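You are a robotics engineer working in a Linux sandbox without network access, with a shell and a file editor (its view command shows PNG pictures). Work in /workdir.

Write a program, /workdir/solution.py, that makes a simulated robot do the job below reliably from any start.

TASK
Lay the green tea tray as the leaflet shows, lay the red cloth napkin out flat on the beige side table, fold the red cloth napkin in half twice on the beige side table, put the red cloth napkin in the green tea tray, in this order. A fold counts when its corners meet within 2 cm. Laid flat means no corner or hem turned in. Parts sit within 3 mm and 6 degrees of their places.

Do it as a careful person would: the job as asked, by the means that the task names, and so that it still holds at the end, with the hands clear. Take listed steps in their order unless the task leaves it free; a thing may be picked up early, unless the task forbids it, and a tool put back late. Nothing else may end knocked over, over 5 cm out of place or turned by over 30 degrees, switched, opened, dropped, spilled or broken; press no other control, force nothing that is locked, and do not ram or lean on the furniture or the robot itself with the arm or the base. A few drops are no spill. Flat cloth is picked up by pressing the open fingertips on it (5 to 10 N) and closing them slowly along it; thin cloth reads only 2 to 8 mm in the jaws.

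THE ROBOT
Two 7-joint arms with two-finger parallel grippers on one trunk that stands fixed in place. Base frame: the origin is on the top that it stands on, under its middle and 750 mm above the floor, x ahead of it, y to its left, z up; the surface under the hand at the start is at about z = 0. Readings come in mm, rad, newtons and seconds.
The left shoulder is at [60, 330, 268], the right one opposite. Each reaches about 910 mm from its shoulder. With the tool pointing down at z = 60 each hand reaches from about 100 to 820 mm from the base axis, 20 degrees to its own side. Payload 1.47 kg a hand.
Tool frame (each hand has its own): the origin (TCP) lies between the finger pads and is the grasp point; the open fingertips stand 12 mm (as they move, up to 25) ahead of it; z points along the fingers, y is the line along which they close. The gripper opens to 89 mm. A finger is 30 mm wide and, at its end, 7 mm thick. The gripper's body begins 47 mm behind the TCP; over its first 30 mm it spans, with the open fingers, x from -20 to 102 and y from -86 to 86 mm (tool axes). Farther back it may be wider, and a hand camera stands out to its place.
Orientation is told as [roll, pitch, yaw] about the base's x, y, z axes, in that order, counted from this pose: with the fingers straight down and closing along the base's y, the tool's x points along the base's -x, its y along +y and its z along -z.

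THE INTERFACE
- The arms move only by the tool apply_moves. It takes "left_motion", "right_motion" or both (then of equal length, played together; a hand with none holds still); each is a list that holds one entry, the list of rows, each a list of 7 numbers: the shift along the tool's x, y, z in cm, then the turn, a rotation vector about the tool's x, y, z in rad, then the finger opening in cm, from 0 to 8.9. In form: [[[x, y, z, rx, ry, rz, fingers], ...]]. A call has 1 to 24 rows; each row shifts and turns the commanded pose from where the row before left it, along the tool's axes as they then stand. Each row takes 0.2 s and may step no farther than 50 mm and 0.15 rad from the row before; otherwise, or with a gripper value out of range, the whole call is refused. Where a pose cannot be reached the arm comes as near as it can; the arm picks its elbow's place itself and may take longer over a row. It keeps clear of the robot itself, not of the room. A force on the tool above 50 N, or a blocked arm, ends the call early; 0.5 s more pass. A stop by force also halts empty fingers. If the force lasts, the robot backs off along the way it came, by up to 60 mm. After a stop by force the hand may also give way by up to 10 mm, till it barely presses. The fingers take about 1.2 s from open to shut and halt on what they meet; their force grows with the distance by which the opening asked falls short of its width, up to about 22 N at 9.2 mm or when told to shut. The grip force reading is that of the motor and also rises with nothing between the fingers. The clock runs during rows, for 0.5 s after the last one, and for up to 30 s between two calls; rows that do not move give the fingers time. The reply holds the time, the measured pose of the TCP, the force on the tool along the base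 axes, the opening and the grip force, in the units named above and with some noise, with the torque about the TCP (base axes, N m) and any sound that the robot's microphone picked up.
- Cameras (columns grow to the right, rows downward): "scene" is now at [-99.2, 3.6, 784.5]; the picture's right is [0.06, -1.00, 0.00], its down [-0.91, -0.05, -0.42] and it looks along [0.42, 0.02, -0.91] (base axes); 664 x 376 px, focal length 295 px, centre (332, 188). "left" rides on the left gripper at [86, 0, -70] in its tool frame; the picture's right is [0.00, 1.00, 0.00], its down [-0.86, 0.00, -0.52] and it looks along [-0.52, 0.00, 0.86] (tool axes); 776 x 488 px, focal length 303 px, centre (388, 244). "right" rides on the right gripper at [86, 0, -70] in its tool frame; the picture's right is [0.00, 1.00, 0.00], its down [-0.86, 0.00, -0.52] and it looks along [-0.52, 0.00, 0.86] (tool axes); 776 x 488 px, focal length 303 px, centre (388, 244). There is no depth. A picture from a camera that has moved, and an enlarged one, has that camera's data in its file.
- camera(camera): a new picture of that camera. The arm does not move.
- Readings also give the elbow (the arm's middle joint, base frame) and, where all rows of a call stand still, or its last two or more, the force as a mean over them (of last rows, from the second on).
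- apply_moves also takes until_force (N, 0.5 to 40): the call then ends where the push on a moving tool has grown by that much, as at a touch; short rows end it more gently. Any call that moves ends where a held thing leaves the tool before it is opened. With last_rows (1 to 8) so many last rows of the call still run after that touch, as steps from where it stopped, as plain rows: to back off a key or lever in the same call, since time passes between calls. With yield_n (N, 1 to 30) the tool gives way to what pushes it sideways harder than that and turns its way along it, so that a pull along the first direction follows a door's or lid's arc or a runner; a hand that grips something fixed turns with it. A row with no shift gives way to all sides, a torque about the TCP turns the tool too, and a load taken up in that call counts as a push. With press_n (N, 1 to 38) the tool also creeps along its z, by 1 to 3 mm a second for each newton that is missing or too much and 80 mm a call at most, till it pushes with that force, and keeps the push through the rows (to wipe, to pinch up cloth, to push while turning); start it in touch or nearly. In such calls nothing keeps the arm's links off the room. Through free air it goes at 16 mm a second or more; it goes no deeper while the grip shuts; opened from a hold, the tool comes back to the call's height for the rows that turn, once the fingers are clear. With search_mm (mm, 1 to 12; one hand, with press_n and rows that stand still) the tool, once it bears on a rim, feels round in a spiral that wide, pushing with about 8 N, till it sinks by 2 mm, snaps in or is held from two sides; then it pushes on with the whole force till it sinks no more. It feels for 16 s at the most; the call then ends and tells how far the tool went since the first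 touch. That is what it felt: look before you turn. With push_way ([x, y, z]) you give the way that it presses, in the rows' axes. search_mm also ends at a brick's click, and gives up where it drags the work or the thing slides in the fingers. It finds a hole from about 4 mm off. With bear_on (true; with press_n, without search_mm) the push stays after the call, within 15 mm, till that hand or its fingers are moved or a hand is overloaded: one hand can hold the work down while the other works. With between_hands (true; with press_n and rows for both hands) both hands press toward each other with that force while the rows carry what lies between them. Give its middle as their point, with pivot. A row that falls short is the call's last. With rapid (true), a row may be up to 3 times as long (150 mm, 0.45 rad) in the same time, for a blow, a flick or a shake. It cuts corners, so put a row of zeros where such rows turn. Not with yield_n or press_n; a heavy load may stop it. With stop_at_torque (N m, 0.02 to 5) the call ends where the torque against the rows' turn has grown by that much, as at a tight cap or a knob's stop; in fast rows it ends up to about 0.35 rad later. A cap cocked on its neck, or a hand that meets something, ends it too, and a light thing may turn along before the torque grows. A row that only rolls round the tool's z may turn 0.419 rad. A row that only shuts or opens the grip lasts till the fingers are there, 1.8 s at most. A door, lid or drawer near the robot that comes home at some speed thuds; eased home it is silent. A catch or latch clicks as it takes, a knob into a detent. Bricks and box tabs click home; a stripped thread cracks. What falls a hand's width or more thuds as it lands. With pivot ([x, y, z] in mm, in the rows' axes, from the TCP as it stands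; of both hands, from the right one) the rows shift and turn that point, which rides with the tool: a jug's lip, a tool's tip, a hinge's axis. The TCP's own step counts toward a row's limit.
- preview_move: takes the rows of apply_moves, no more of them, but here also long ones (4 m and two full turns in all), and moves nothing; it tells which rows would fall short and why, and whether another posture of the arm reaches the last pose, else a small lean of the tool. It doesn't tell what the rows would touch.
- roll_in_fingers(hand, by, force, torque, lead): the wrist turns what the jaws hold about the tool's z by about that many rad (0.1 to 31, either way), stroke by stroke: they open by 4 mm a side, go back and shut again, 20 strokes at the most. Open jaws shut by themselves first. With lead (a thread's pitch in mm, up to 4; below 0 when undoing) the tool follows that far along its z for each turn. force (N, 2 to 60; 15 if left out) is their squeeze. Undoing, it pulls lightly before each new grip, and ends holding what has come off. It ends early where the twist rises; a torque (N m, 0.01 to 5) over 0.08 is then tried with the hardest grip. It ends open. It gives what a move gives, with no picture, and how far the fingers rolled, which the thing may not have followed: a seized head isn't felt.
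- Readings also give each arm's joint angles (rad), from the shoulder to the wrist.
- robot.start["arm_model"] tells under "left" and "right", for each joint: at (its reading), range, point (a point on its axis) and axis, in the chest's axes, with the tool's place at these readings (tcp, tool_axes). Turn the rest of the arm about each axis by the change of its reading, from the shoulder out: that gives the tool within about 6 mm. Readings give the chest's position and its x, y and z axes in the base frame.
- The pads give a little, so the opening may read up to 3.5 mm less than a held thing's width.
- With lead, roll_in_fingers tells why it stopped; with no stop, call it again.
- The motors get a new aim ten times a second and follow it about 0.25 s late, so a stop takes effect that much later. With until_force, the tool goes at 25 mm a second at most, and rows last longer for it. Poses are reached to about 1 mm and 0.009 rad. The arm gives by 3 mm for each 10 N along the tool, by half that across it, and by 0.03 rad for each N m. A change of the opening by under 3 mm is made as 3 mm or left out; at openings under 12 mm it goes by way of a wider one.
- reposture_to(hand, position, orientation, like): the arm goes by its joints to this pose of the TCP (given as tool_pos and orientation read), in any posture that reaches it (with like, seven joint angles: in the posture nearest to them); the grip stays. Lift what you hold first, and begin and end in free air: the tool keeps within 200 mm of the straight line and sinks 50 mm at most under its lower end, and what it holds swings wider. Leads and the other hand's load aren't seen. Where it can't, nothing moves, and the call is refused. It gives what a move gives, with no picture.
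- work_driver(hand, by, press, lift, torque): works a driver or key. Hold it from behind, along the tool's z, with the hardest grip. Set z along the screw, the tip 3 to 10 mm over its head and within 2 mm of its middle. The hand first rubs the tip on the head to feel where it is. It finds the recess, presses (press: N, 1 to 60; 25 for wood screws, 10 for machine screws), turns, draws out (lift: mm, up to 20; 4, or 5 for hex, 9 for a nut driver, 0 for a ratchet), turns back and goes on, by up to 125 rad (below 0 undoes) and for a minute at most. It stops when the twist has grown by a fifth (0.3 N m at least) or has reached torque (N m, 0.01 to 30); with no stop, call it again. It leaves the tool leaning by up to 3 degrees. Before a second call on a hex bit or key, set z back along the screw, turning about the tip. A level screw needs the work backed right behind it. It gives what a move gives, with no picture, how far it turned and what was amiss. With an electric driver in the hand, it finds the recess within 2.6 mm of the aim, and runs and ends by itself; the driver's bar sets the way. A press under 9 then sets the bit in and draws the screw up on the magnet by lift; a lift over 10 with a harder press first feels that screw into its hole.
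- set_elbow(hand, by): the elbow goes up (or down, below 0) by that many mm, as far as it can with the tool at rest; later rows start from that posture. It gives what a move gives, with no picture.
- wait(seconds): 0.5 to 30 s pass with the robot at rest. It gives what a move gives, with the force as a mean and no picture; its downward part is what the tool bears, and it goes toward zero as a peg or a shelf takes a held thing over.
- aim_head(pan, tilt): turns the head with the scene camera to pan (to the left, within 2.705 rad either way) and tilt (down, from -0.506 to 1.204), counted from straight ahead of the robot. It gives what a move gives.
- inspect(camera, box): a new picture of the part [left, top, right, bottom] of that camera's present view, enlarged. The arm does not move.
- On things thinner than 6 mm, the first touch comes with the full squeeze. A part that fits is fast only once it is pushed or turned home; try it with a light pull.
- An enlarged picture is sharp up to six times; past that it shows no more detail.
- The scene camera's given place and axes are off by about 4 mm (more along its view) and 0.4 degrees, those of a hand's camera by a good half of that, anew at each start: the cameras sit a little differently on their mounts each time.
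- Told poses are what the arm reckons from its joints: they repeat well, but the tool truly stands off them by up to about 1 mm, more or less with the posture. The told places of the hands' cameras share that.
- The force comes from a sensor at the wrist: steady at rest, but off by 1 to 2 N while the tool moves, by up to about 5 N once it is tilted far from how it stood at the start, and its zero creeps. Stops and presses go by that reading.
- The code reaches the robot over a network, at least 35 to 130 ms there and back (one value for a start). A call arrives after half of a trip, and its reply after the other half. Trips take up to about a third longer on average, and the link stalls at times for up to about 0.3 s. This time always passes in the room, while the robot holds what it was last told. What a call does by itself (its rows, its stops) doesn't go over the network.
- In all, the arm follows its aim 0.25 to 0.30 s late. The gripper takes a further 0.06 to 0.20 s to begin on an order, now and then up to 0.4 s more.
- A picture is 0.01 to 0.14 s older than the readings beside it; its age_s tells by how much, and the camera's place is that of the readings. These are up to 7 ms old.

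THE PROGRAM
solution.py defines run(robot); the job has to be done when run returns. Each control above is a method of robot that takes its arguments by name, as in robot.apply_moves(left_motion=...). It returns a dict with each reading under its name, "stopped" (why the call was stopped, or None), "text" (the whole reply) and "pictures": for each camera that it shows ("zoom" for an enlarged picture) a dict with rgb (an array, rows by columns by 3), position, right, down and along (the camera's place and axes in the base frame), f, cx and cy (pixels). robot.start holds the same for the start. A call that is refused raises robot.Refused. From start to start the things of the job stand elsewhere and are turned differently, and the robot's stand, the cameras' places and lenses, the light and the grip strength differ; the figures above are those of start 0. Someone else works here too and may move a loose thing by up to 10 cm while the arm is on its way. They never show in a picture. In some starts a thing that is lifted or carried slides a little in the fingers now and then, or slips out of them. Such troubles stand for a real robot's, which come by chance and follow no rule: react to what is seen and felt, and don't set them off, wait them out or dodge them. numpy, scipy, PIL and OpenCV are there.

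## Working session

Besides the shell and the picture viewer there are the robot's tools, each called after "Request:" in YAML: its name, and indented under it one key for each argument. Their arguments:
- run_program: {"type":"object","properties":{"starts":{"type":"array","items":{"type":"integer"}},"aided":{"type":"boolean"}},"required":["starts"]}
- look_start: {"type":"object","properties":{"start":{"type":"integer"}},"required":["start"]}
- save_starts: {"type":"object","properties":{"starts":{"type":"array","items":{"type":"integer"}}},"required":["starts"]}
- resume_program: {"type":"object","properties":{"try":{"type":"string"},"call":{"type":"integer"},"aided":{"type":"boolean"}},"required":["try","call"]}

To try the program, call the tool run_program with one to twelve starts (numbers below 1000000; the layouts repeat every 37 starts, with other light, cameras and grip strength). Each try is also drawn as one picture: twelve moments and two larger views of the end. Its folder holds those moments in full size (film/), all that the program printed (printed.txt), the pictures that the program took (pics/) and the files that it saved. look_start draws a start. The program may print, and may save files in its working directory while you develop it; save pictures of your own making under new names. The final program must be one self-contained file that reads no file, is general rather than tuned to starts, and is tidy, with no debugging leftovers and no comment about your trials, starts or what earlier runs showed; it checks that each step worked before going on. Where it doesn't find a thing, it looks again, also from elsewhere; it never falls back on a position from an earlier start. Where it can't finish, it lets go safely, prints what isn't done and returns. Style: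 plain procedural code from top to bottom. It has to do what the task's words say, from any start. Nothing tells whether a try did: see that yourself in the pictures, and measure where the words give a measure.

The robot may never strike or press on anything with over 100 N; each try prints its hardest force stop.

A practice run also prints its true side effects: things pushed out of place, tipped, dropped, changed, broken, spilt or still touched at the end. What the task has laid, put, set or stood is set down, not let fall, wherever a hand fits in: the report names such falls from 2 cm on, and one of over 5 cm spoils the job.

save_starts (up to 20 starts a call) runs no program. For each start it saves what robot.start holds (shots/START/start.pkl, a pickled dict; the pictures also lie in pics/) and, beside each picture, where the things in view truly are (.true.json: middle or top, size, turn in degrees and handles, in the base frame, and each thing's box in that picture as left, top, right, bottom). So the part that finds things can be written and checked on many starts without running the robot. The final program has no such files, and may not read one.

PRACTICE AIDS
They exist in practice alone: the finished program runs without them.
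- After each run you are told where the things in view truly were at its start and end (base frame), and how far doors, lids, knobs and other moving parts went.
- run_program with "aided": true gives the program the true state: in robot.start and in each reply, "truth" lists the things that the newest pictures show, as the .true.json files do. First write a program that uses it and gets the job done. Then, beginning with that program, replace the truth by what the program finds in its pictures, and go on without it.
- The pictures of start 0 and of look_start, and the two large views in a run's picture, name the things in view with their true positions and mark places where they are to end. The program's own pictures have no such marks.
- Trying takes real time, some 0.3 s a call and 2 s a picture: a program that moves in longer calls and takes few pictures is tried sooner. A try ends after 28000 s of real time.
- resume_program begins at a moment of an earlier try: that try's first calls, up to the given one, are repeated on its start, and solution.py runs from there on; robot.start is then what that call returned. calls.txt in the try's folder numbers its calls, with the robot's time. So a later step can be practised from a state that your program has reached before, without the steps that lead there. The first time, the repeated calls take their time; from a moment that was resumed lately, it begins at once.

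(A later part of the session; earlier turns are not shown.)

```bash
cd /workdir && cat src/see.py src/napsee.py src/dev.py lib.py
```

```text
# ---------------------------------------------------------------- pictures

def tones(pic):
    """Brightness, redness and yellowness as logarithms, so that shade changes only the first."""
    if "tones" not in pic:
        r, g, b = np.moveaxis(np.log(cv2.GaussianBlur(pic["rgb"].astype(np.float32), (0, 0), 0.7) + 6.0), -1, 0)
        pic["tones"] = np.dstack([(r + g + b) / 3, r - g, g - b])
    return pic["tones"]


def sample(pic, points, image=None):
    """The picture's values at points in space, and whether each of them is in view."""
    image = tones(pic) if image is None else image
    uv = project(pic, points).astype(np.float32) - 0.5
    seen = (uv[..., 0] > 0) & (uv[..., 1] > 0) & (uv[..., 0] < image.shape[1] - 1) & (uv[..., 1] < image.shape[0] - 1)
    flat = uv if uv.ndim == 3 else uv.reshape(1, -1, 2)
    values = cv2.remap(image, flat[..., 0], flat[..., 1], cv2.INTER_LINEAR, borderMode=cv2.BORDER_REPLICATE)
    return values.reshape(uv.shape[:-1] + image.shape[2:]), seen


def mesh(lo, hi, cell, z):
    x, y = np.meshgrid(np.arange(lo[0], hi[0], cell), np.arange(lo[1], hi[1], cell), indexing="ij")
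    return np.dstack([x, y, np.full_like(x, z)])


def hoops(centre, radii, count=48, axes=np.eye(3)):
    """Points on circles round a centre, as an array of radii by angles by 3."""
    a = np.arange(count) * 2 * np.pi / count
    out = np.outer(np.cos(a), axes[:, 0]) + np.outer(np.sin(a), axes[:, 1])
    return np.asarray(centre, float) + np.asarray(radii, float)[:, None, None] * out


def roundness(pic, grid, cell, radius):
    """For each cell of a level grid, how well the picture's edges form a circle round it."""
    values, seen = sample(pic, grid)
    values = cv2.GaussianBlur(values * np.float32([1, 2.5, 1.5]), (0, 0), 0.7)
    slope = (cv2.Sobel(values, -1, 0, 1) + 1j * cv2.Sobel(values, -1, 1, 0)) / (8 * cell)
    field = (slope ** 2).sum(-1) / ((abs(slope) ** 2).sum(-1) + 0.02 ** 2) * seen
    n = int(radius / cell) + 3
    offset = (np.arange(-n, n + 1)[:, None] + 1j * np.arange(-n, n + 1)) * cell
    weight = np.exp(-0.5 * ((abs(offset) - radius) / cell) ** 2)
    kernel = weight / weight.sum() * np.exp(2j * np.angle(offset))
    return sum(cv2.filter2D(part(field).astype(np.float32), -1, part(kernel), borderType=cv2.BORDER_CONSTANT) for part in (np.real, np.imag))


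def peaks(score, floor, reach):
    top = (score == ndimage.maximum_filter(score, reach)) & (score > floor)
    return sorted(map(tuple, np.argwhere(top)), key=lambda i: -score[i])


def wood_tone(pic):
    """Redness and yellowness of the table in this camera; all other colours are judged against it."""
    values, seen = sample(pic, mesh((100, -250), (650, 480), 8.0, 0.0))
    known = now["wood"].get(pic["camera"])
    centre, spread = (np.array([0.08, 0.28]), np.array([0.17, 0.18])) if known is None else (known, np.array([0.05, 0.07]))
    for _ in range(4):
        near = seen & (abs(values[..., 1:] - centre) < spread).all(-1) & (values[..., 0] > 4.2) & (values[..., 0] < 5.45)
        if near.sum() < 400:
            break
        centre, spread = np.median(values[near][:, 1:], 0), np.array([0.06, 0.08])
        now["wood"][pic["camera"]] = centre
    return centre


def tints(pic):
    """Brightness, and redness and yellowness beyond those of the table."""
    if "tints" not in pic:
        pic["tints"] = (tones(pic) - [0.0, *wood_tone(pic)]).astype(np.float32)
    return pic["tints"]


def rim_profiles(pic, centre, axes, rims):
    """Along short spokes across a thing's rims: the points, and how clear an edge lies at each (0 to 1)."""
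    if "soft" not in pic:
        pic["soft"] = cv2.GaussianBlur(pic["rgb"].astype(np.float32), (0, 0), 0.7)
    points = np.hstack([hoops(centre + axes[:, 2] * height, radius + SPOKE, 72, axes) for radius, height in rims])
    values, seen = sample(pic, points, pic["soft"])
    slope = ndimage.gaussian_filter1d(np.linalg.norm(np.gradient(values, SPOKE, axis=0), axis=-1), 1.5, axis=0)
    crest = (slope == ndimage.maximum_filter1d(slope, 7, axis=0)) & seen.all(0)
    crest[[0, -1]] = False
    return points, crest * slope ** 2 / (slope ** 2 + 10.0 ** 2 + 0.1 * slope.max(0) ** 2)


def rim_edges(pic, centre, axes, rims, window):
    """Pixels of the edges close to a thing's rims, each with its rim's radius and height."""
    points, clear = rim_profiles(pic, centre, axes, rims)
    merit = clear * np.exp(-0.5 * (SPOKE / window) ** 2)[:, None]
    best, spoke = merit.argmax(0), np.arange(merit.shape[1])
    return np.hstack([project(pic, points[best, spoke]), np.repeat(rims, 72, axis=0)])[merit[best, spoke] > 0.1]


def rim_misfit(pic, edges, centre, axes):
    d = rays(pic, edges[:, :2]) @ axes
    origin = (pic["position"] - centre) @ axes
    hit = origin[:2] + d[:, :2] * ((edges[:, 3] - origin[2]) / d[:, 2])[:, None]
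    return np.linalg.norm(hit, axis=1) - edges[:, 2]


def fit_rims(pic, rims, centre, axes=np.eye(3)):
    """The foot of a round thing that is within 4 mm of centre, and the share of its rims that was seen."""
    _, clear = rim_profiles(pic, centre, axes, rims)
    clear = ndimage.gaussian_filter1d(clear, 3.0, axis=0)
    shifts = mesh((-4, -4), (4.1, 4.1), 0.25, 0.0).reshape(-1, 3)
    along = shifts @ np.tile(hoops(np.zeros(3), [1.0], 72)[0], (len(rims), 1)).T
    index = np.rint(np.interp(along, SPOKE, np.arange(len(SPOKE)))).astype(int)
    centre = centre + axes @ shifts[clear[index, np.arange(clear.shape[1])].sum(1).argmax()]
    edges = rim_edges(pic, centre, axes, rims, 0.6)
    if len(edges) < 15:
        return centre, 0.0
    fit = least_squares(lambda q: rim_misfit(pic, edges, centre + axes[:, :2] @ q, axes), np.zeros(2), loss="cauchy", f_scale=0.3)
    return centre + axes[:, :2] @ fit.x, (abs(fit.fun) < 0.45).sum() / clear.shape[1]


def looks_like(pic, kind, foot):
    """Whether the colours on a round shape are those of this kind of part."""
    top = foot + [0, 0, PARTS[kind]["rims"][0][1]]
    (_, red, yellow), (_, rim_red, rim_yellow) = (np.median(sample(pic, hoops(top, radii), tints(pic))[0].reshape(-1, 3), 0) for radii in ([5, 9, 13], [25, 26]))
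    if kind == "holder":
        return 0.11 < red < 0.35 and -0.03 < yellow < 0.3 and 0.1 < rim_red < 0.3
    if kind == "lid":
        return yellow > 0.38 and red < 0.3
    if kind == "pot":
        wall_yellow = np.percentile(sample(pic, hoops(top, [23]), tints(pic))[0][..., 2], 75)
        return red < 0.0 and yellow < 0.0 and (rim_yellow > 0.03 or wall_yellow > 0.25)
    return red < -0.02 and yellow < -0.04 and -0.22 < rim_red < -0.02 and rim_yellow < -0.05


def find_parts(pic, kinds, lo, hi, z=0.0):
    """The upright parts whose feet are at height z within an area, best first."""
    found = []
    for kind in kinds:
        rims = PARTS[kind]["rims"]
        grid = mesh(np.asarray(lo) - 36, np.asarray(hi) + 36, 1.5, z + rims[0][1])
        score = np.mean([roundness(pic, grid, 1.5, r) for r, _ in rims], 0)
        found += [(score[c], kind, grid[c]) for c in peaks(score, 0.5, 21)[:12] if looks_like(pic, kind, at(grid[c], z))]
    parts, sights = [], []
    for score, kind, top in sorted(found, key=lambda f: -f[0]):
        if all(np.linalg.norm(on_plane(pic, pixel, top[2]) - top) > 25 for pixel in sights):
            sights.append(project(pic, top))
            parts.append({"kind": kind, "foot": fit_rims(pic, PARTS[kind]["rims"], at(top, z))[0], "score": score})
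    return parts


def find_near(pic, kind, foot, span):
    """The foot of an upright part that is known to stand within a span of a point, or None."""
    rims = PARTS[kind]["rims"]
    grid = mesh(foot[:2] - span - 36, foot[:2] + span + 36, 1.5, foot[2] + rims[0][1])
    score = np.mean([roundness(pic, grid, 1.5, r) for r, _ in rims], 0)
    best = peaks(score * (np.linalg.norm(grid[..., :2] - foot[:2], axis=-1) < span), 0.6, 21)
    return fit_rims(pic, rims, at(grid[best[0]], foot[2]))[0] if best else None


def disc(radius):
    n = int(radius)
    return (np.hypot(*np.mgrid[-n:n + 1, -n:n + 1]) <= radius + 0.3).astype(np.uint8)


def blobs(mask):
    """The connected patches of a mask, largest first."""
    labels, count = ndimage.label(mask)
    sizes = np.bincount(labels.ravel(), minlength=count + 1)[1:]
    return [labels == i + 1 for i in np.argsort(-sizes)[:6]]


def is_wood(values):
    return (abs(values[..., 1]) < 0.06) & (values[..., 2] > -0.085) & (values[..., 2] < 0.2)


def table_and_tray(pic):
    """From a wide view: the table's least and greatest x and y, and about where the tray is (None if unseen)."""
    grid = mesh((-200, -900), (1000, 950), 5.0, 0.0)
    values, seen = sample(pic, grid, tints(pic))
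    red, yellow = values[..., 1], values[..., 2]
    top = blobs(cv2.morphologyEx((seen & is_wood(values)).astype(np.uint8), cv2.MORPH_OPEN, disc(3)))
    if not top:
        return None, None
    lo, hi = np.percentile(grid[top[0]][:, :2], [0.2, 99.8], axis=0)
    green = seen & (red < -0.2) & (yellow > -0.55) & (yellow < 0.0) & (grid[..., 0] < hi[0] - 40) & (grid[..., 1] < hi[1] - 40)
    trays = [b for b in blobs(cv2.morphologyEx(green.astype(np.uint8), cv2.MORPH_OPEN, disc(10))) if 800 < b.sum() < 5000]
    return (lo, hi), (np.percentile(grid[trays[0]][:, :2], [1, 99], axis=0).mean(0) if trays else None)


def leaflet_corner(pic):
    """The left end of the foot of the leaflet, which stands behind the tray."""
    far, left = now["table"][1]
    grid = mesh((far - 165, left - 830), (far - 135, left - 560), 5.0, 15.0)
    covered = ~is_wood(sample(pic, grid, tints(pic))[0])
    return np.array([far - 165, max(grid[0, covered.mean(0) > 0.5, 1], default=left - 630) + 10])


def ring_feet(row):
    """The three rings' middles, right to left, for a row given as x, y and the way that the tray's far end points."""
    return [at(row[:2] + k * RING_PITCH * heading(row[2] + np.pi / 2), TRAY_FLOOR) for k in (-1, 0, 1)]


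def find_rings(pic, near):
    """The row of three gold rings within 250 mm of a point, or None."""
    grid = mesh(near - 250, near + 250, 1.5, TRAY_FLOOR)
    score = roundness(pic, grid, 1.5, 35.6)
    spots = [fit_rims(pic, RING, grid[c])[0][:2] for c in peaks(score, 0.42, 21)[:10]]
    for middle in spots:
        for left in spots:
            if abs(np.linalg.norm(left - middle) - RING_PITCH) < 6 and left[1] > middle[1]:
                if any(np.linalg.norm(2 * middle - left - right) < 8 for right in spots):
                    return np.array([*middle, np.arctan2(*(left - middle)[::-1]) - np.pi / 2])
    return None


def remounted(pic, mount):
    """The picture with its camera shifted and turned, in its own axes, by a small correction."""
    axes = np.column_stack([pic["right"], pic["down"], pic["along"]])
    right, down, along = (axes @ rot(mount[3:])).T
    return {**pic, "position": pic["position"] + axes @ mount[:3], "right": right, "down": down, "along": along}


def calibrate(views, rows):
    """The camera's correction and the row of rings that make several views of the rings agree, and the misfit."""
    def misfit(q, edges):
        feet = ring_feet(q[6:])
        errors = [rim_misfit(remounted(pic, q[:6]), e, feet[k], np.eye(3)) for pic, k, e in edges]
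        return np.concatenate(errors + [q[:6] / [5, 5, 5, 0.008, 0.008, 0.008]])

    q = np.r_[np.zeros(6), np.mean(rows, 0)]
    for _ in range(3):
        edges = []
        for pic, row in zip(views, rows):
            seen = remounted(pic, q[:6])
            edges += [(pic, k, rim_edges(seen, fit_rims(seen, RING, foot)[0], np.eye(3), RING, 0.6)) for k, foot in enumerate(ring_feet(row))]
        q = least_squares(misfit, q, args=(edges,), loss="soft_l1", f_scale=0.3, x_scale=[1, 1, 1, 0.005, 0.005, 0.005, 1, 1, 0.01]).x
        rows = [q[6:]] * len(views)
    return q[:6], q[6:], np.median(abs(misfit(q, edges)))


# ---------------------------------------------------------------- seeing the napkin

def cloth_layers(pic, grid):
    """Redness, yellowness and sight of each cell of a level grid; what the dark fingers cover counts as unseen."""
    values, seen = sample(pic, grid, tints(pic))
    fingers = (values[..., 0] < 4.0) & (values[..., 1] < 0.3) & (values[..., 1] > -0.2)
    fingers = cv2.morphologyEx(fingers.astype(np.uint8), cv2.MORPH_OPEN, disc(4))
    return values[..., 1], values[..., 2], seen & ~cv2.dilate(fingers, disc(4)).astype(bool)


def shape_of(grid, red, yellow, seen):
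    """The napkin on a grid: its patch, stripes, outline, middle and share of its full area. None if it is not there."""
    strong = seen & (red > 0.5)
    if strong.sum() * CELL ** 2 < 1500:
        return None
    patch = cv2.morphologyEx((seen & (red > 0.48 * np.percentile(red[strong], 70))).astype(np.uint8), cv2.MORPH_CLOSE, disc(4))
    patch = ndimage.binary_fill_holes(blobs(cv2.morphologyEx(patch, cv2.MORPH_OPEN, disc(1)))[0])
    plain, bright = np.percentile(yellow[patch], [40, 96])
    border = max(cv2.findContours(patch.astype(np.uint8), cv2.RETR_EXTERNAL, cv2.CHAIN_APPROX_NONE)[0], key=len)[:, 0, ::-1]
    hidden = ~ndimage.binary_erosion(seen, disc(3))[tuple(border.T)]
    return {"origin": grid[0, 0, :2], "patch": patch.astype(np.float32), "stripes": np.clip((yellow - plain) / (bright - plain), 0, 1) * patch,
            "outline": grid[tuple(border.T)][:, :2], "hidden": hidden, "middle": grid[patch][:, :2].mean(0), "share": patch.sum() * (CELL / SIDE) ** 2}


def read(shape, layer, points):
    """A layer of a shape at points of the table."""
    cells = (np.asarray(points) - shape["origin"]) / CELL
    return ndimage.map_coordinates(shape[layer], np.moveaxis(cells, -1, 0), order=1)


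def in_frame(origin, way, along, across):
    """Points given along a direction and to the left of it."""
    return origin + np.asarray(along, float)[..., None] * heading(way) + np.asarray(across, float)[..., None] * heading(way + np.pi / 2)


def squareness(shape, tip, way):
    """How much a tip looks like a corner that lies flat: a right angle with its two stripes at their distance (0 to 1)."""
    best, run, shifts = 0.0, np.arange(10.0, 62.0, 4.0), np.arange(-4.0, 4.1, 2.0)[:, None]
    for turn in (-0.12, -0.06, 0.0, 0.06, 0.12):
        edge = way + turn - np.pi / 4
        stripes = min(read(shape, "stripes", in_frame(tip, edge, *uv)).mean(-1).max() for uv in ((MARGIN + shifts, run), (run, MARGIN + shifts)))
        inside, outside = (read(shape, "patch", [in_frame(tip, edge, run, d), in_frame(tip, edge, d, run)]).mean() for d in (5.0, -6.0))
        best = max(best, min(stripes / 0.6, 1.0) * inside * (1 - outside))
    return best


def tips_of(shape):
    """The outline's tips, each with its place, the way into the cloth, its angle and how much it is a flat corner."""
    outline, angles = shape["outline"], np.arange(72) * np.pi / 36
    spokes = heading(angles).T
    cover = np.mean([read(shape, "patch", outline[:, None] + r * spokes) for r in (14.0, 24.0, 34.0)], 0)
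    opening = cover.mean(1) * 2 * np.pi
    tips = []
    for i in np.argsort(opening):
        if opening[i] < 2.35 and not shape["hidden"][i] and all(np.linalg.norm(outline[i] - t["p"]) > 40 for t in tips):
            way = np.arctan2(*(cover[i] @ spokes)[::-1])
            near = outline[np.linalg.norm(outline - outline[i], axis=1) < 6]
            p = near[np.argsort(near @ heading(way))[:3]].mean(0) - 2 * heading(way)
            tips.append({"p": p, "way": way, "angle": opening[i], "square": squareness(shape, p, way)})
    return tips


def find_stripe(shape, start, way, span=22.0, swing=0.3):
    """The stripe that runs into the cloth near a point of its rim: where it meets the rim, and its direction. Or None."""
    shifts, run = np.arange(-span, span + 0.1, 0.5), np.arange(8.0, 80.0, 2.0)
    turns = np.arange(-swing, swing + 0.01, 0.02)
    score = np.array([read(shape, "stripes", in_frame(start, way + t, run, shifts[:, None])).mean(1) for t in turns])
    t, s = np.unravel_index(ndimage.gaussian_filter(score, (1, 2)).argmax(), score.shape)
    way, steps = way + turns[t], np.arange(-30.0, 30.0, 0.5)
    start = in_frame(start, way, 0.0, shifts[s])
    covered = read(shape, "patch", in_frame(start, way, steps[:, None], [-12, -8, 8, 12])).mean(1)
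    if score[t, s] < 0.5 or covered[0] > 0.3 or covered[-1] < 0.7:
        return None
    return in_frame(start, way, 30.0 - 0.5 * covered.sum(), 0.0), way


def box_of(shape):
    """The rectangle that fits the outline: its middle, the direction of its long side, its sides and how full it is."""
    centre, sides, angle = cv2.minAreaRect(shape["outline"].astype(np.float32))
    way = np.radians(angle) + (np.pi / 2 if sides[1] > sides[0] else 0.0)
    return np.array(centre), way, np.array(sorted(sides)[::-1]), shape["share"] * SIDE ** 2 / np.prod(sides)


def weave_at(shape, p):
    """The direction of the stripes round a point, up to quarter turns."""
    slopes = np.gradient(ndimage.gaussian_filter(read(shape, "stripes", mesh(p - 39, p + 39, CELL, 0.0)[..., :2]), 1.0))
    slope = slopes[0] + 1j * slopes[1]
    return np.angle(np.sum(slope ** 4 / (abs(slope) ** 2 + 1e-9))) / 4


def rim_of(shape):
    """The outline in steps of 3 mm: points, the ways into the cloth, and how far it strays from a straight line there."""
    closed = ndimage.gaussian_filter1d(shape["outline"], 2.0, axis=0, mode="wrap")
    run = np.r_[0, np.cumsum(np.linalg.norm(np.diff(closed, axis=0), axis=1))]
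    points = np.column_stack([np.interp(np.arange(0, run[-1], 3.0), run, c) for c in closed.T])
    near = np.stack([np.roll(points, -k, 0) for k in range(-7, 8)], 1)
    ways = np.arctan2(*(near[:, -3:].mean(1) - near[:, :3].mean(1)).T[::-1]) + np.pi / 2
    if read(shape, "patch", points + 6 * heading(ways).T).mean() < 0.5:
        points, near, ways = points[::-1], near[::-1], ways[::-1] + np.pi
    return points, ways, np.ptp((near * heading(ways).T[:, None]).sum(-1), axis=1)


def hems_of(shape):
    """The stretches of the outline that are hems, known by the stripe that runs beside them; each as points and ways in."""
    points, ways, stray = rim_of(shape)
    depths, along = np.arange(6.0, 62.0, 1.5), np.arange(-22.0, 23.0, 4.0)
    found = np.zeros(len(points), bool)
    for i in np.flatnonzero(stray < 5.0):
        lines = np.max([read(shape, "stripes", in_frame(points[i], ways[i], depths[:, None] + t * along, along)).mean(1) for t in (-0.08, 0, 0.08)], 0)
        found[i] = lines.max() > 0.5 and abs(depths[lines.argmax()] - MARGIN) < 7.5 and lines[depths < 33].max() < 0.45
    first = np.argmax(stray)
    points, ways, found = (np.roll(v, -first, 0) for v in (points, ways, found))
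    hems = []
    for i in np.flatnonzero(found):
        if hems and i - hems[-1][-1] < 22 and abs(wrap(ways[i] - ways[hems[-1][-1]])) < 0.5:
            hems[-1].append(i)
        else:
            hems.append([i])
    return [{"points": points[h], "ways": ways[h]} for h in hems if len(h) > 4 and len(h) > 0.5 * (h[-1] - h[0])]


def rim_along(shape, points, way):
    """How far the cloth reaches from each of some points in a direction."""
    steps = np.arange(0.0, 200.0, 0.5)
    return 0.5 * read(shape, "patch", np.asarray(points)[:, None] + steps[:, None] * heading(way)).sum(1)


def top_corner(shape, corner, ways):
    """Where the uppermost layer's corner lies, by its two hem stripes, near a corner whose sides face two ways."""
    lines = []
    for out, other in (ways, ways[::-1]):
        shifts, run, turns = np.arange(-30.0, 12.0, 0.5), np.arange(-32.0, 33.0, 2.0), np.arange(-0.24, 0.25, 0.02)
        start = corner - MARGIN * heading(out) - 50 * heading(other)
        score = np.array([read(shape, "stripes", in_frame(start, out + t, shifts[:, None], run)).mean(1) for t in turns])
        t, s = np.unravel_index(ndimage.gaussian_filter(score, (1, 2)).argmax(), score.shape)
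        normal = heading(out + turns[t])
        lines.append([*normal, start @ normal + shifts[s] + MARGIN])
    lines = np.array(lines)
    return np.linalg.solve(lines[:, :2], lines[:, 2])

def truth(name):
    return [t for t in now["reply"].get("truth", []) if name in t["name"]]


def box3(c, r, z0, z1):
    return [[c[0] + a, c[1] + b, z] for a in (-r, r) for b in (-r, r) for z in (z0, z1)]


def say(tag, hand):
    r = now["reply"]
    print(tag, "t", r["clock"], hand[0], r[hand + "_tool_pos"], r[hand + "_orientation"], "F", r[hand + "_wrist_force"], "w", width(hand), r[hand + "_grip_force"], r["stopped"] or "")


def nap(tag=""):
    t = truth("napkin")
    if not t:
        print(tag, "napkin not seen"); return None
    t = t[0]
    print(tag, "nap", np.array(t["own_corners"]).astype(int).tolist(), "top", t["top_z"], "open", t["lies_open"], {k: v for k, v in t.items() if k not in ("name", "centre", "corners", "top_z", "own_corners", "lies_open", "box")})
    return np.array(t["own_corners"])


def keep(name, pic, **more):
    import pickle
    pickle.dump(dict(pic=pic, truth=now["reply"].get("truth"), reply={k: v for k, v in now["reply"].items() if k != "pictures"}, **more), open(name + ".pkl", "wb"))
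    return pic


def note(*a):
    np.set_printoptions(precision=2, suppress=True, linewidth=200)
    with open("log.txt", "a") as f:
        print(round(now["reply"]["clock"]), *[round(float(x), 2) if isinstance(x, (float, np.floating)) else x for x in a], file=f)


def check(kind, foot, extra):
    t = [t for t in now["reply"].get("truth", []) if t["name"].endswith(kind)]
    if t:
        t = min(t, key=lambda t: np.linalg.norm(np.array(t["centre"][:2]) - foot[:2]))
        note("  true", kind, foot, "err", foot[:2] - t["centre"][:2], t["foot_top_z"], "tilt", t["tilt"], extra)


def check_held(hand, kind, offset):
    keep(f"held_{kind}_{round(now['reply']['clock'])}", picture(hand), offset=offset)
    check(kind, position(hand) + attitude(hand) @ offset, "held")


_call = call


def call(name, **args):
    r = _call(name, **args)
    if r.get("stopped") and "as much as was asked" not in r["stopped"]:
        note("STOP", name, r["stopped"])
    odd = [l for l in r["text"].split("\n") if not l.startswith(("clock", "left_", "right_", "chest", "head pan", "left joints", "right joints")) and not any(w in l for w in ("hardest press", "stops so far", "as much as was asked", "stopped in row"))]
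    if odd and name not in ("camera", "inspect") and odd != now.get("odd"):
        note("TEXT", name, odd)
        now["odd"] = odd
    if "left_elbow" in r:
        import json
        with open("joints.txt", "a") as f:
            print(json.dumps([name, r["clock"]] + [r[h + k] for h in HANDS for k in ("_tool_pos", "_orientation", "_joint angles", "_elbow", "_wrist_force", "_gripper_width")]), file=f)
    return r


ARM = {'left': {'at': [0.4222, -0.42883, -0.11886, 2.28394, -0.05358, 1.28578, -2.81679], 'range': [[-3.05433, 3.05433], [-2.02458, 2.05949], [-3.05433, 3.05433], [-0.05236, 3.15905], [-3.05433, 3.05433], [-1.65806, 3.10669], [-3.05433, 3.05433]], 'point': [[60.0, 330.0, 0.0], [60.0, 330.0, 0.0], [-51.1, 379.9, 266.5], [-5.4, 366.2, 288.2], [327.6, 256.9, 265.6], [327.6, 256.9, 265.6], [399.4, 232.5, 168.5]], 'axis': [[0.0, 0.0, -1.0], [0.4098, 0.9122, 0.0], [0.3793, -0.1704, -0.9094], [0.3086, 0.9499, -0.0493], [-0.9079, 0.3096, 0.2827], [0.3233, 0.9463, 0.0021], [0.0008, -0.0025, 1.0]], 'slides': [False, False, False, False, False, False, False], 'tcp': [399.3, 232.9, 18.7], 'tool_axes': [[-1.0, 0.0044, 0.0008], [0.0044, 1.0, 0.0025], [-0.0008, 0.0025, -1.0]]}, 'right': {'at': [0.89658, -0.35483, -0.25552, 2.15094, -0.08849, 1.33745, -2.46423], 'range': [[-3.05433, 3.05433], [-2.02458, 2.05949], [-3.05433, 3.05433], [-0.05236, 3.15905], [-3.05433, 3.05433], [-1.65806, 3.10669], [-3.05433, 3.05433]], 'point': [[60.0, -330.0, 0.0], [60.0, -330.0, 0.0], [-3.6, -409.5, 274.8], [36.5, -380.6, 292.4], [314.5, -166.0, 287.8], [314.5, -166.0, 287.8], [373.5, -118.4, 190.6]], 'axis': [[0.0, 0.0, 1.0], [-0.7812, 0.6243, 0.0], [-0.2169, -0.2714, 0.9377], [-0.6078, 0.7892, 0.0878], [0.7578, 0.6095, -0.2328], [-0.6264, 0.7795, 0.0019], [-0.0024, 0.0005, -1.0]], 'slides':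 [False, False, False, False, False, False, False], 'tcp': [373.1, -118.3, 40.8], 'tool_axes': [[-1.0, 0.0005, 0.0024], [0.0005, 1.0, 0.0005], [-0.0024, 0.0005, -1.0]]}}


def resume(robot, tray):
    now.update(robot=robot, reply=robot.start, arm=ARM, chest=np.array([0.0, 0.0, 268.0]))
    if "left_tool_pos" not in robot.start:
        call("wait", seconds=0.5)
    now["grip"] = {h: OPEN if width(h) > 85 else (0.0 if width(h) < 9 else width(h)) for h in HANDS}
    now["table"] = np.array([tray[0] - 415.0, tray[1] - 260]), np.array([tray[0] + 362.0, tray[1] + 915])
    now["row"] = np.array([tray[0] + 107.5, tray[1], 0.0])
    now.update(leaflet=np.array([tray[0] + 197.0, tray[1] + (190 if tray[1] > -300 else 280)]), folds=[], creases=[], held=[], tried=[])
    now["laid"] = [{"kind": k, "ring": r, "foot": seat(k, r), "off": np.zeros(2)} for k, r in SETTING]


def top_view(name, centre, half=300):
    pic = keep(name, zoom("scene", picture("scene"), box3(centre, half, 0, 20)))
    return nap(name)

def tag(name):
    return "%04d_%s" % (now["reply"]["clock"], name)


def state(name):
    t = truth("napkin")
    if t:
        t = t[0]
        c = np.array(t["own_corners"])
        d = lambda i, j: int(np.linalg.norm(c[i] - c[j]))
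        note("  ==", name, "open", t["lies_open"], "top", t["top_z"], c.astype(int).tolist(), "sides", [d(0, 1), d(1, 2), d(2, 3), d(3, 0)], "diag", [d(0, 2), d(1, 3)])


def saw(pic, shape):
    keep(tag("view"), pic, shape={**shape, "patch": shape["patch"].astype(bool), "stripes": shape["stripes"].astype(np.float16)})
    state("view")
    note("  saw", round(shape["share"], 3), box_of(shape)[2], round(box_of(shape)[3], 3), len(now.get("folds", [])), [(t["p"].astype(int).tolist(), int(np.degrees(t["angle"])), round(float(t["square"]), 1)) for t in tips_of(shape)])


def film(name):
    keep(tag(name), picture("scene"))
    state(name)


def leaves(name, way):
    keep(tag(name), picture("scene"))
    t = truth("napkin")
    if t:
        c = np.array(t[0]["own_corners"])
        d = c[:, :2] - fingertips("right")[:2]
        note("  ==", name, "along", (d @ heading(way)).round().astype(int), "across", (d @ heading(way + np.pi / 2)).round().astype(int), "z", c[:, 2].astype(int), "tips z", [round(fingertips(h)[2]) for h in HANDS], "w", [width(h) for h in HANDS])


T0 = time.time()


def time_check():
    if time.time() - T0 > LIMIT * 60:
        raise RuntimeError("time is up")
```

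```bash
cd /workdir && cp -r src src_1522 && cat t40.py t41.py t31.py mock.py; ls; ls tries 2>/dev/null | tail -3
```

```text
from util import *
import itertools
for f in sorted(glob.glob('runs/07[0-9]_*/*_view.pkl')):
    q=pickle.load(open(f,'rb')); sh=q['shape']
    if not (0.23<sh['share']<0.3): continue
    sh={**sh,'patch':sh['patch'].astype('f'),'stripes':sh['stripes'].astype('f')}
    m,line,sides,full=box_of(sh)
    if sides[0]>190 or full<0.84: continue
    t=[t for t in q['truth'] or [] if 'napkin' in t['name']]
    if not t: continue
    c=np.array(t[0]['own_corners']); gap=max(np.linalg.norm(a-b) for a,b in itertools.combinations(c,2))
    d=c[:,:2].mean(0)-m
    ways=sorted([line+k*np.pi/2 for k in range(4)],key=lambda w:-(heading(w)@d))[:2]
    ways.sort(key=lambda w:abs(np.cos(w)))  # open end first
    a,b=map(heading,ways)
    ua=rim_along(sh,[m+k*b for k in (30,45,60)],ways[0]); ub=rim_along(sh,[m+k*a for k in (30,45,60)],ways[1])
    corner=m+ua.max()*a+ub.max()*b
    top=top_corner(sh,corner,ways)
    La=rim_along(sh,[top-k*b-20*a for k in (15,25,35)],ways[0]+np.pi).mean()+20; Lb=rim_along(sh,[top-k*a-20*b for k in (15,25,35)],ways[1]+np.pi).mean()+20
    print(f.split('/')[1][:3],f.split('start')[1][:7],'gap %2d'%gap,sides.round(),round(full,2),'lag',np.array([(corner-top)@a,(corner-top)@b]).round(),'L',round(La),round(Lb),' true-corner',[(int((p[:2]-corner)@a),int((p[:2]-corner)@b),int(p[2])) for p in c])
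from util import *
import re,sys
out=[]
for d in sorted(glob.glob(f'runs/{sys.argv[1]}_*')):
    log=open(d+'/log.txt').read().split('\n')
    views=[(int(f.split('/')[-1][:4]),f) for f in sorted(glob.glob(d+'/*_view.pkl'))]
    for l in log:
        if 'SPREAD_BY_HEM' not in l: continue
        t=int(l.split()[0]); pts=[np.array([float(a),float(b)]) for a,b in re.findall(r'\[ *(-?[\d.]+),? +(-?[\d.]+) *\]',l)]
        k=[i for i,v in enumerate(views) if v[0]<=t][-1]
        if k+1>=len(views): continue
        a,b=[pickle.load(open(views[j][1],'rb')) for j in (k,k+1)]
        ta,tb=[[x for x in q['truth'] if 'napkin' in x['name']][0] for q in (a,b)]
        ca,cb=np.array(ta['own_corners']),np.array(tb['own_corners'])
        sh=b['shape']; sh={**sh,'patch':sh['patch'].astype('f'),'stripes':sh['stripes'].astype('f')}
        tips=tips_of(sh)
        res=[]
        for p in pts:
            i=np.linalg.norm(ca[:,:2]-p,axis=1).argmin(); tp=min(tips,key=lambda x:np.linalg.norm(x['p']-cb[i,:2]))
            res.append(f"c{i} at {np.sqrt(max(np.linalg.norm(ca[i,:2]-p)**2-28**2,0)):3.0f} -> {np.degrees(tp['angle']):3.0f} {tp['square']:.1f} z{cb[i,2]:2.0f}")
        out.append((np.linalg.norm(pts[0]-pts[1]),d.split('start')[1],t,ta['lies_open'],tb['lies_open'],res))
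for o in sorted(out): print(round(o[0]),*o[1:])
exec(open('/workdir/mock.py').read())
def rect(mid,way,a,b):
    grid=mesh(mid-260,mid+260,CELL,2.0); d=grid[...,:2]-mid; u,v=d@heading(way),d@heading(way+np.pi/2)
    red=((abs(u)<a)&(abs(v)<b))*1.0; st=sum((abs(w+h-47-55*k)<2.5)*1.0 for w,h in ((u,a+1),(v,b+1)) for k in range(5))
    return shape_of(grid,red,np.clip(st,0,1)*red,np.ones(red.shape,bool))
lanes=[]
fl=G['find_lane']
def f2(*a,**k):
    r=fl(*a,**k); lanes.append((r,now['dev_lane'])); return r
G['find_lane']=f2
def look(mid):
    park('right'); travel('left',at(mid,400.),azimuth('left',mid)+np.pi); m.log.clear(); m.t=0
def leaflet_gap():
    L=obstacles(); L=L[L[:,3]<500]; best=1e9
    for s in m.log[::2]:
        for h in HANDS:
            b=balls(h,s[h][0],s[h][2]); 
            if b[:,2].min()>300: continue
            dz=np.maximum(b[:,None,2]-L[None,:,3],0); D=np.hypot(np.maximum(np.linalg.norm(b[:,None,:2]-L[None,:,:2],axis=-1)-L[None,:,2],0),dz)-b[:,None,3]
            D[:,(L[:,2]==70)]=1e9
            if D.min()<best: best=D.min(); i,j=np.unravel_index(D.argmin(),D.shape); w=(h[0],b[i].round().astype(int).tolist(),L[j].round().astype(int).tolist())
    return f'things {best:.0f}'+(str(w) if best<12 else '')
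for tray in [(x,y) for x in (322,372) for y in (-434,-384,-334,-284,-234,-184)]:
    m=setup(tray,2.2); mid,way=work_spot(),0.1
    out=''
    for k in range(0):
        sh=rect(mid,way,156,156); use(sh); look(mid); unfold(sh); l,dv=lanes[-1]; mid,way=l[0]-144*heading(l[1]),l[1]
        out+=f" hem {mid.round()} {way:.2f} {l[2][0][0]:.0f} free {dv[0]:.0f} sides {[int(line_room(mid,way+k*np.pi/2,144.,119.)) for k in range(4)]} {audit(m)} |"
    print(tray,out)
    sh=rect(mid,way,156,156); use(sh); look(mid); assert lies_flat(sh); ok=fold_once(sh); l,dv=lanes[-1]
    mid,way=l[0]-65*heading(l[1]),l[1]
    print('   fold1',ok,mid.round(),round(way,2),round(l[2][0][0]),'free %.0f lies %.0f'%dv[:2],'room %.0f'%strip_room(mid,way+np.pi/2),audit(m),leaflet_gap())
    sh=rect(mid,way,76,158); use(sh); look(mid); assert folded_once(sh); ok=fold_again(sh); print('   fold2',ok,audit(m),leaflet_gap())
    mid=now['napkin']; sh=rect(mid,way,78,79); use(sh); look(mid); assert folded_twice(sh); draw_into_tray(sh); print('   carry',(now['napkin']-tray).round(),np.round(now['folds'],2),audit(m),leaflet_gap())
import sys, pickle, glob, os, numpy as np
os.makedirs('/tmp/mock', exist_ok=True)
src = open('/workdir/solution.py').read()
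G = {}
exec(compile(src, 'solution.py', 'exec'), G)
globals().update({k: v for k, v in G.items() if not k.startswith('__')})
import re
if 'ARM' not in G: exec(re.search(r'^ARM = .*$', open('/workdir/src/dev.py').read(), re.M).group(0))
class Mock:
    class Refused(Exception): pass
    def __init__(s, layers=1.9):
        s.q = {h: np.array(ARM[h]['at']) for h in HANDS}; s.w = {h: 89.0 for h in HANDS}; s.t = 0; s.layers = layers; s.log = []
        now.update(arm=ARM, chest=np.array([0, 0, 268.]))
        s.pose = {h: skeleton(h, s.q[h])[2:] for h in HANDS}
        s.start = s.reply()
    def reply(s, stopped=None):
        r = {'clock': s.t, 'stopped': stopped, 'text': ''}
        for h in HANDS:
            p, A = s.pose[h]
            r.update({h + '_tool_pos': list(p), h + '_orientation': list(Rotation.from_matrix(A @ DOWN).as_euler('xyz')), h + '_gripper_width': max(s.w[h], s.layers), h + '_grip_force': 22.0,
                      h + '_wrist_force': [0, 0, 0], h + '_joint angles': list(s.q[h]), h + '_elbow': list(skeleton(h, s.q[h])[0][3])})
        return r
    def apply_moves(s, left_motion=None, right_motion=None, until_force=None, press_n=None, push_way=None):
        ms = {h: m[0] for h, m in (('left', left_motion), ('right', right_motion)) if m}
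        for k in range(len(next(iter(ms.values())))):
            for h, rows in ms.items():
                row = np.array(rows[k]); p, A = s.pose[h]
                assert np.linalg.norm(row[:3]) <= 5.001 and np.linalg.norm(row[3:6]) <= 0.1501 and 0 <= row[6] <= 8.9001, row
                p, A = p + A @ row[:3] * 10, A @ rot(row[3:6]); p[2] = max(p[2], 25.0 * -A[2, 2])
                for _ in range(3): s.q[h] = follow(h, s.q[h], p, A)
                s.pose[h] = p, A; s.w[h] = row[6] * 10
            s.t += 0.2; s.log.append({h: (s.q[h].copy(), s.pose[h][0].copy(), s.w[h]) for h in HANDS})
            if until_force == 2.5 and k == 1: break
        s.t += 0.5
        return s.reply()
    def reposture_to(s, hand, position, orientation, like=None):
        s.q[hand] = np.array(like); s.pose[hand] = np.array(position), Rotation.from_euler('xyz', orientation).as_matrix() @ DOWN; s.t += 1.3
        return s.reply()
def setup(tray, layers=1.9):
    m = Mock(layers)
    now.update(robot=m, reply=m.start, grip={h: OPEN for h in HANDS}, parts=[], cloth=[], folds=[], creases=[], held=[], tried=[])
    now['table'] = np.array([tray[0] - 415.0, tray[1] - 260]), np.array([tray[0] + 362.0, tray[1] + 915])
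    now['row'] = np.array([tray[0] + 107.5, tray[1], 0.0])
    now['laid'] = []; now['leaflet'] = np.array([tray[0] + 197., tray[1] + (185 if tray[1] > -300 else 280)])
    now['laid'] = [{'kind': k, 'ring': r, 'foot': seat(k, r), 'off': np.zeros(2)} for k, r in SETTING]
    for h, p in (('right', [330, -470, 320.]), ('left', [400, 200, 400.])):
        go(h, p=at(position(h), 300.)); travel(h, np.array(p), azimuth(h, p) + np.pi)
    m.log.clear(); m.t = 0
    return m
for n in ('keep', 'film', 'leaves', 'saw', 'note'): G[n] = lambda *a, **k: None
G['picture'] = lambda c: None
def use(shape):
    def hover(hand, xy, yaw, gap):
        rise(hand, 110.0); travel(hand, at(xy, 120.0), yaw, then=[{'p': at(xy, 27.0)}], grip=gap); return shape
    G['hover'] = hover
def load_shape(f):
    sh = pickle.load(open(f, 'rb'))['shape']; return {**sh, 'patch': sh['patch'].astype('f'), 'stripes': sh['stripes'].astype('f')}
exec(re.search(r'def balls.*?(?=def lean_to)', open('/workdir/kin2.py').read(), re.S).group(0))
def audit(m):
    gap = wall = lim = 1e9
    for s in m.log[::2]:
        a, b = balls('left', s['left'][0], s['left'][2]), balls('right', s['right'][0], s['right'][2])
        D = np.linalg.norm(a[:, None, :3] - b[None, :, :3], axis=-1) - a[:, None, 3] - b[None, :, 3]
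        if D.min() < gap:
            i, j = np.unravel_index(D.argmin(), D.shape); gap = D.min(); where = f" L{s['left'][1].round()} R{s['right'][1].round()} {a[i].round()} {b[j].round()}"
        pts, piv, _, _ = skeleton('left', s['left'][0]); wall = min(wall, now['table'][1][1] - (pts[3][1] + 78 * piv[3][1] + 48))
        for h in HANDS:
            r = np.array(ARM[h]['range']); lim = min(lim, (s[h][0] - r[:, 0]).min(), (r[:, 1] - s[h][0]).min())
    return f'arms {gap:.0f} wall {wall:.0f} joint {lim:.2f} t {m.t:.0f}' + (where if gap < 20 else '')
os.chdir('/tmp/mock')
__pycache__
build.sh
exp.py
exp_carry.py
exp_valley.py
kin.py
kin2.py
last.sh
leaf.py
lib.py
lib_old.py
mock.py
mont.py
own.py
pics
pk.py
runs
seq.py
sheet.py
shots
show.py
side.sh
solution.py
src
src_0810
src_0910
src_1000
src_1110
src_1320
src_1445
src_1522
src_1530
stack.py
start0
steps.sh
strip.sh
t1.py
t10.py
t11.py
t12.py
t13.py
t14.py
t15.py
t16.py
t17.py
t18.py
t19.py
t2.py
t20.py
t21.py
t22.py
t23.py
t24.py
t25.py
t26.py
t27.py
t28.py
t29.py
t3.py
t30.py
t31.py
t32.py
t33.py
t34.py
t35.py
t36.py
t37.py
t38.py
t39.py
t4.py
t40.py
t41.py
t5.py
t6.py
t7.py
t8.py
t9.py
tl.py
util.py
v
views.py
whole.py
```

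```bash
cd /workdir && grep -h SPREAD_BY_HEM runs/077*/log.txt | head -3; ls runs | tail -14; nproc
sed -i "s/re.findall(r'.*',l)\]/re.findall(r'array\\\\(\\\\[ *(-?[0-9.]+) *, *(-?[0-9.]+) *\\\\]',l)]/" t41.py; grep findall t41.py; timeout 200 python3 t41.py '07[5-7]' 2>&1 | tail -70
```

```text
570 SPREAD_BY_HEM 8.4 [(array([386.08, 160.14]), 'corner', 0.5), (array([369.43, -99.39]), 'corner', 0.5)]
626 SPREAD_BY_HEM 8.5 [(array([537.16, 148.35]), 'corner', 0.5), (array([ 439.89, -105.22]), 'corner', 0.5)]
693 SPREAD_BY_HEM 8.0 [(array([310.72, 159.66]), 'corner', 0.5), (array([ 315.42, -120.06]), 'corner', 0.5)]
076_start32
076_start33
077_start10
077_start15
077_start16
077_start17
077_start19
077_start21
077_start22
077_start29
077_start33
077_start35
077_start36
077_start7
2
        t=int(l.split()[0]); pts=[np.array([float(a),float(b)]) for a,b in re.findall(r'array\(\[ *(-?[0-9.]+) *, *(-?[0-9.]+) *\]',l)]
222 17 998 0.97 0.91 ['c0 at  34 ->  97 1.0 z 1', 'c3 at   0 -> 109 0.1 z 2']
222 17 643 0.82 0.91 ['c0 at  37 ->  98 1.0 z 1', 'c3 at  30 -> 118 0.3 z 1']
222 22 499 0.57 0.92 ['c1 at  24 -> 100 1.0 z 2', 'c2 at  34 ->  95 1.0 z 1']
222 19 1041 0.94 0.9 ['c0 at  30 ->  98 1.0 z 1', 'c3 at  21 -> 128 0.2 z 3']
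223 7 443 0.44 0.74 ['c3 at  43 ->  86 0.2 z 1', 'c0 at  10 ->  96 1.0 z 1']
223 29 733 0.96 0.81 ['c0 at  31 -> 124 0.2 z 1', 'c3 at  29 -> 101 0.2 z 1']
224 24 657 0.96 0.93 ['c1 at  23 ->  94 1.0 z 9', 'c0 at  36 ->  90 0.6 z 1']
225 33 557 0.89 0.92 ['c1 at  29 ->  91 0.2 z 1', 'c0 at  30 -> 104 1.0 z 1']
226 15 698 0.89 0.95 ['c1 at  31 -> 106 0.8 z 8', 'c2 at  26 -> 101 1.0 z 1']
227 33 939 0.91 0.91 ['c2 at  31 ->  95 1.0 z 1', 'c1 at  29 -> 100 0.6 z 1']
227 17 937 0.88 0.97 ['c1 at   0 -> 109 1.0 z 1', 'c2 at  32 -> 104 1.0 z 1']
227 19 669 0.92 0.93 ['c2 at  21 -> 103 1.0 z 1', 'c1 at  45 -> 104 1.0 z 1']
227 22 632 0.94 0.97 ['c3 at  13 -> 108 0.9 z18', 'c2 at  30 -> 103 1.0 z 1']
228 15 1047 0.91 0.94 ['c3 at   0 ->  98 1.0 z 2', 'c0 at  25 ->  98 1.0 z 3']
228 29 610 0.77 0.91 ['c2 at  31 -> 128 0.3 z 1', 'c1 at  32 ->  88 0.8 z 1']
228 15 980 0.93 0.91 ['c2 at  25 -> 111 0.2 z 1', 'c1 at  28 -> 126 0.1 z 1']
228 26 527 0.66 0.96 ['c0 at  32 ->  93 1.0 z 2', 'c1 at  30 -> 103 1.0 z 1']
229 17 1055 0.91 0.82 ['c1 at  32 -> 111 0.6 z 1', 'c2 at  34 ->  94 1.0 z 1']
229 28 687 0.95 0.92 ['c0 at  33 ->  95 1.0 z 1', 'c1 at  34 ->  94 0.3 z 1']
229 17 881 0.94 0.88 ['c0 at  35 ->  98 1.0 z 1', 'c3 at   0 ->  91 0.9 z 4']
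229 19 604 0.74 0.92 ['c3 at   7 -> 101 1.0 z 5', 'c0 at   0 -> 125 0.1 z 1']
229 28 634 0.95 0.95 ['c3 at  33 ->  95 0.9 z 8', 'c2 at  29 -> 102 1.0 z 1']
229 32 497 0.9 0.96 ['c3 at  26 -> 116 0.5 z 1', 'c2 at  31 ->  96 1.0 z 1']
230 15 874 0.81 0.9 ['c0 at  29 ->  93 0.2 z 7', 'c1 at  30 -> 106 0.3 z 6']
230 19 727 0.97 0.98 ['c3 at  30 ->  99 1.0 z 2', 'c0 at  31 ->  98 1.0 z 6']
230 28 740 0.92 0.87 ['c3 at  31 ->  98 1.0 z 5', 'c2 at  32 -> 107 1.0 z 2']
231 33 882 0.92 0.91 ['c3 at  28 ->  89 0.4 z10', 'c2 at  32 -> 106 1.0 z 1']
231 24 604 0.77 0.96 ['c3 at  24 -> 111 0.4 z 3', 'c0 at  32 ->  96 1.0 z 1']
231 28 790 0.87 0.96 ['c3 at  32 ->  92 0.7 z 7', 'c2 at  31 -> 106 1.0 z 1']
231 15 579 0.82 0.96 ['c2 at  26 -> 100 1.0 z 1', 'c1 at  27 ->  91 0.8 z 3']
231 22 558 0.92 0.94 ['c0 at  23 ->  98 1.0 z 1', 'c1 at  34 ->  96 0.3 z 1']
231 33 740 0.96 0.92 ['c0 at  27 ->  97 1.0 z 1', 'c1 at   0 ->  98 1.0 z 1']
232 26 1015 0.59 0.94 ['c1 at   0 -> 131 0.3 z 1', 'c0 at  28 -> 109 0.6 z 1']
232 17 716 0.91 0.96 ['c1 at   3 -> 121 0.5 z 1', 'c2 at  34 ->  97 1.0 z 1']
233 19 971 0.84 0.94 ['c0 at  29 -> 102 1.0 z 2', 'c3 at   0 -> 133 0.2 z 3']
233 33 810 0.92 0.92 ['c0 at  30 ->  89 1.0 z 1', 'c1 at  33 ->  99 1.0 z 1']
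234 17 822 0.96 0.94 ['c1 at   0 -> 113 0.2 z 1', 'c2 at  32 -> 113 0.2 z 1']
234 29 666 0.91 0.96 ['c2 at  18 ->  96 1.0 z 1', 'c3 at  32 -> 106 1.0 z 2']
234 33 680 0.78 0.96 ['c3 at  22 ->  92 0.9 z 6', 'c2 at  31 ->  98 1.0 z 1']
235 32 547 0.96 0.98 ['c1 at  28 ->  94 1.0 z 3', 'c2 at  29 ->  96 1.0 z 1']
235 33 998 0.91 0.98 ['c3 at  24 ->  96 1.0 z 3', 'c0 at  32 ->  97 1.0 z 1']
235 32 439 0.61 0.9 ['c0 at  23 -> 113 0.6 z 1', 'c1 at  31 ->  96 1.0 z 4']
237 15 640 0.96 0.89 ['c3 at  34 -> 114 0.2 z 1', 'c2 at  26 -> 106 1.0 z 1']
237 19 656 0.84 0.97 ['c2 at  26 -> 102 1.0 z 3', 'c1 at  31 -> 129 0.3 z 1']
239 29 796 0.81 0.89 ['c3 at   0 -> 103 0.3 z 1', 'c2 at  29 ->  85 0.2 z 1']
241 19 908 0.75 0.84 ['c1 at   8 -> 132 0.2 z 5', 'c2 at   0 -> 110 0.2 z 1']
245 7 500 0.74 0.99 ['c0 at   5 -> 100 1.0 z 1', 'c1 at  44 -> 115 0.6 z 1']
249 29 833 0.8 0.97 ['c3 at  28 -> 101 1.0 z 1', 'c0 at  44 -> 107 1.0 z 1']
259 29 496 0.52 0.92 ['c2 at  14 ->  99 1.0 z 1', 'c1 at  16 -> 111 0.9 z 1']
260 10 570 0.67 0.93 ['c3 at   0 ->  87 0.6 z 1', 'c2 at  14 -> 112 0.5 z 1']
265 19 866 0.98 1.0 ['c1 at  11 -> 119 0.9 z 4', 'c0 at  16 -> 102 1.0 z 1']
265 35 739 0.98 1.0 ['c0 at  16 -> 106 1.0 z 1', 'c1 at   0 -> 127 0.5 z14']
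266 35 679 0.96 0.98 ['c3 at   0 -> 124 0.5 z 1', 'c2 at  16 -> 100 1.0 z 1']
270 17 555 0.75 0.94 ['c3 at  23 -> 103 1.0 z 1', 'c2 at  21 ->  90 0.3 z 1']
272 35 626 0.97 0.96 ['c0 at  16 -> 102 1.0 z 1', 'c1 at   0 -> 120 0.2 z 8']
272 10 626 0.93 0.92 ['c0 at  21 ->  86 0.3 z 1', 'c1 at  19 -> 132 0.4 z 1']
272 35 562 0.71 0.97 ['c3 at  12 -> 129 0.4 z 1', 'c2 at  17 -> 100 1.0 z 2']
274 22 614 0.83 0.97 ['c1 at   0 ->  98 1.0 z 5', 'c0 at   1 -> 101 1.0 z 1']
274 16 683 0.84 0.97 ['c3 at  22 -> 102 1.0 z 1', 'c0 at  21 -> 100 1.0 z 1']
275 17 614 0.94 0.96 ['c0 at  17 ->  93 1.0 z 5', 'c1 at  15 ->  97 1.0 z 3']
275 33 507 0.55 0.97 ['c0 at  17 -> 103 1.0 z 1', 'c1 at  19 -> 100 1.0 z 1']
275 10 747 0.96 0.98 ['c0 at  23 -> 103 1.0 z 1', 'c1 at  18 -> 129 0.4 z 1']
276 29 564 0.92 0.99 ['c3 at  20 -> 106 1.0 z 1', 'c0 at  19 -> 103 1.0 z 1']
277 15 665 0.8 0.84 ['c2 at   6 -> 103 0.3 z 1', 'c3 at   0 -> 116 0.3 z 1']
278 15 728 0.84 0.99 ['c1 at  22 -> 101 1.0 z 1', 'c0 at  19 ->  99 1.0 z 1']
278 29 716 0.49 0.52 ['c3 at  93 -> 102 0.3 z 2', 'c1 at 116 -> 101 0.3 z 1']
279 19 742 0.93 0.98 ['c3 at   7 -> 103 1.0 z 4', 'c0 at  14 -> 101 1.0 z 1']
280 10 693 0.92 0.96 ['c3 at  19 -> 102 1.0 z 1', 'c2 at   9 -> 104 0.4 z 1']
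282 10 808 0.98 1.0 ['c3 at  23 -> 104 1.0 z 1', 'c0 at  22 -> 104 1.0 z 1']
284 19 808 0.98 0.98 ['c3 at  12 ->  99 1.0 z 4', 'c0 at  16 ->  99 1.0 z 1']
```

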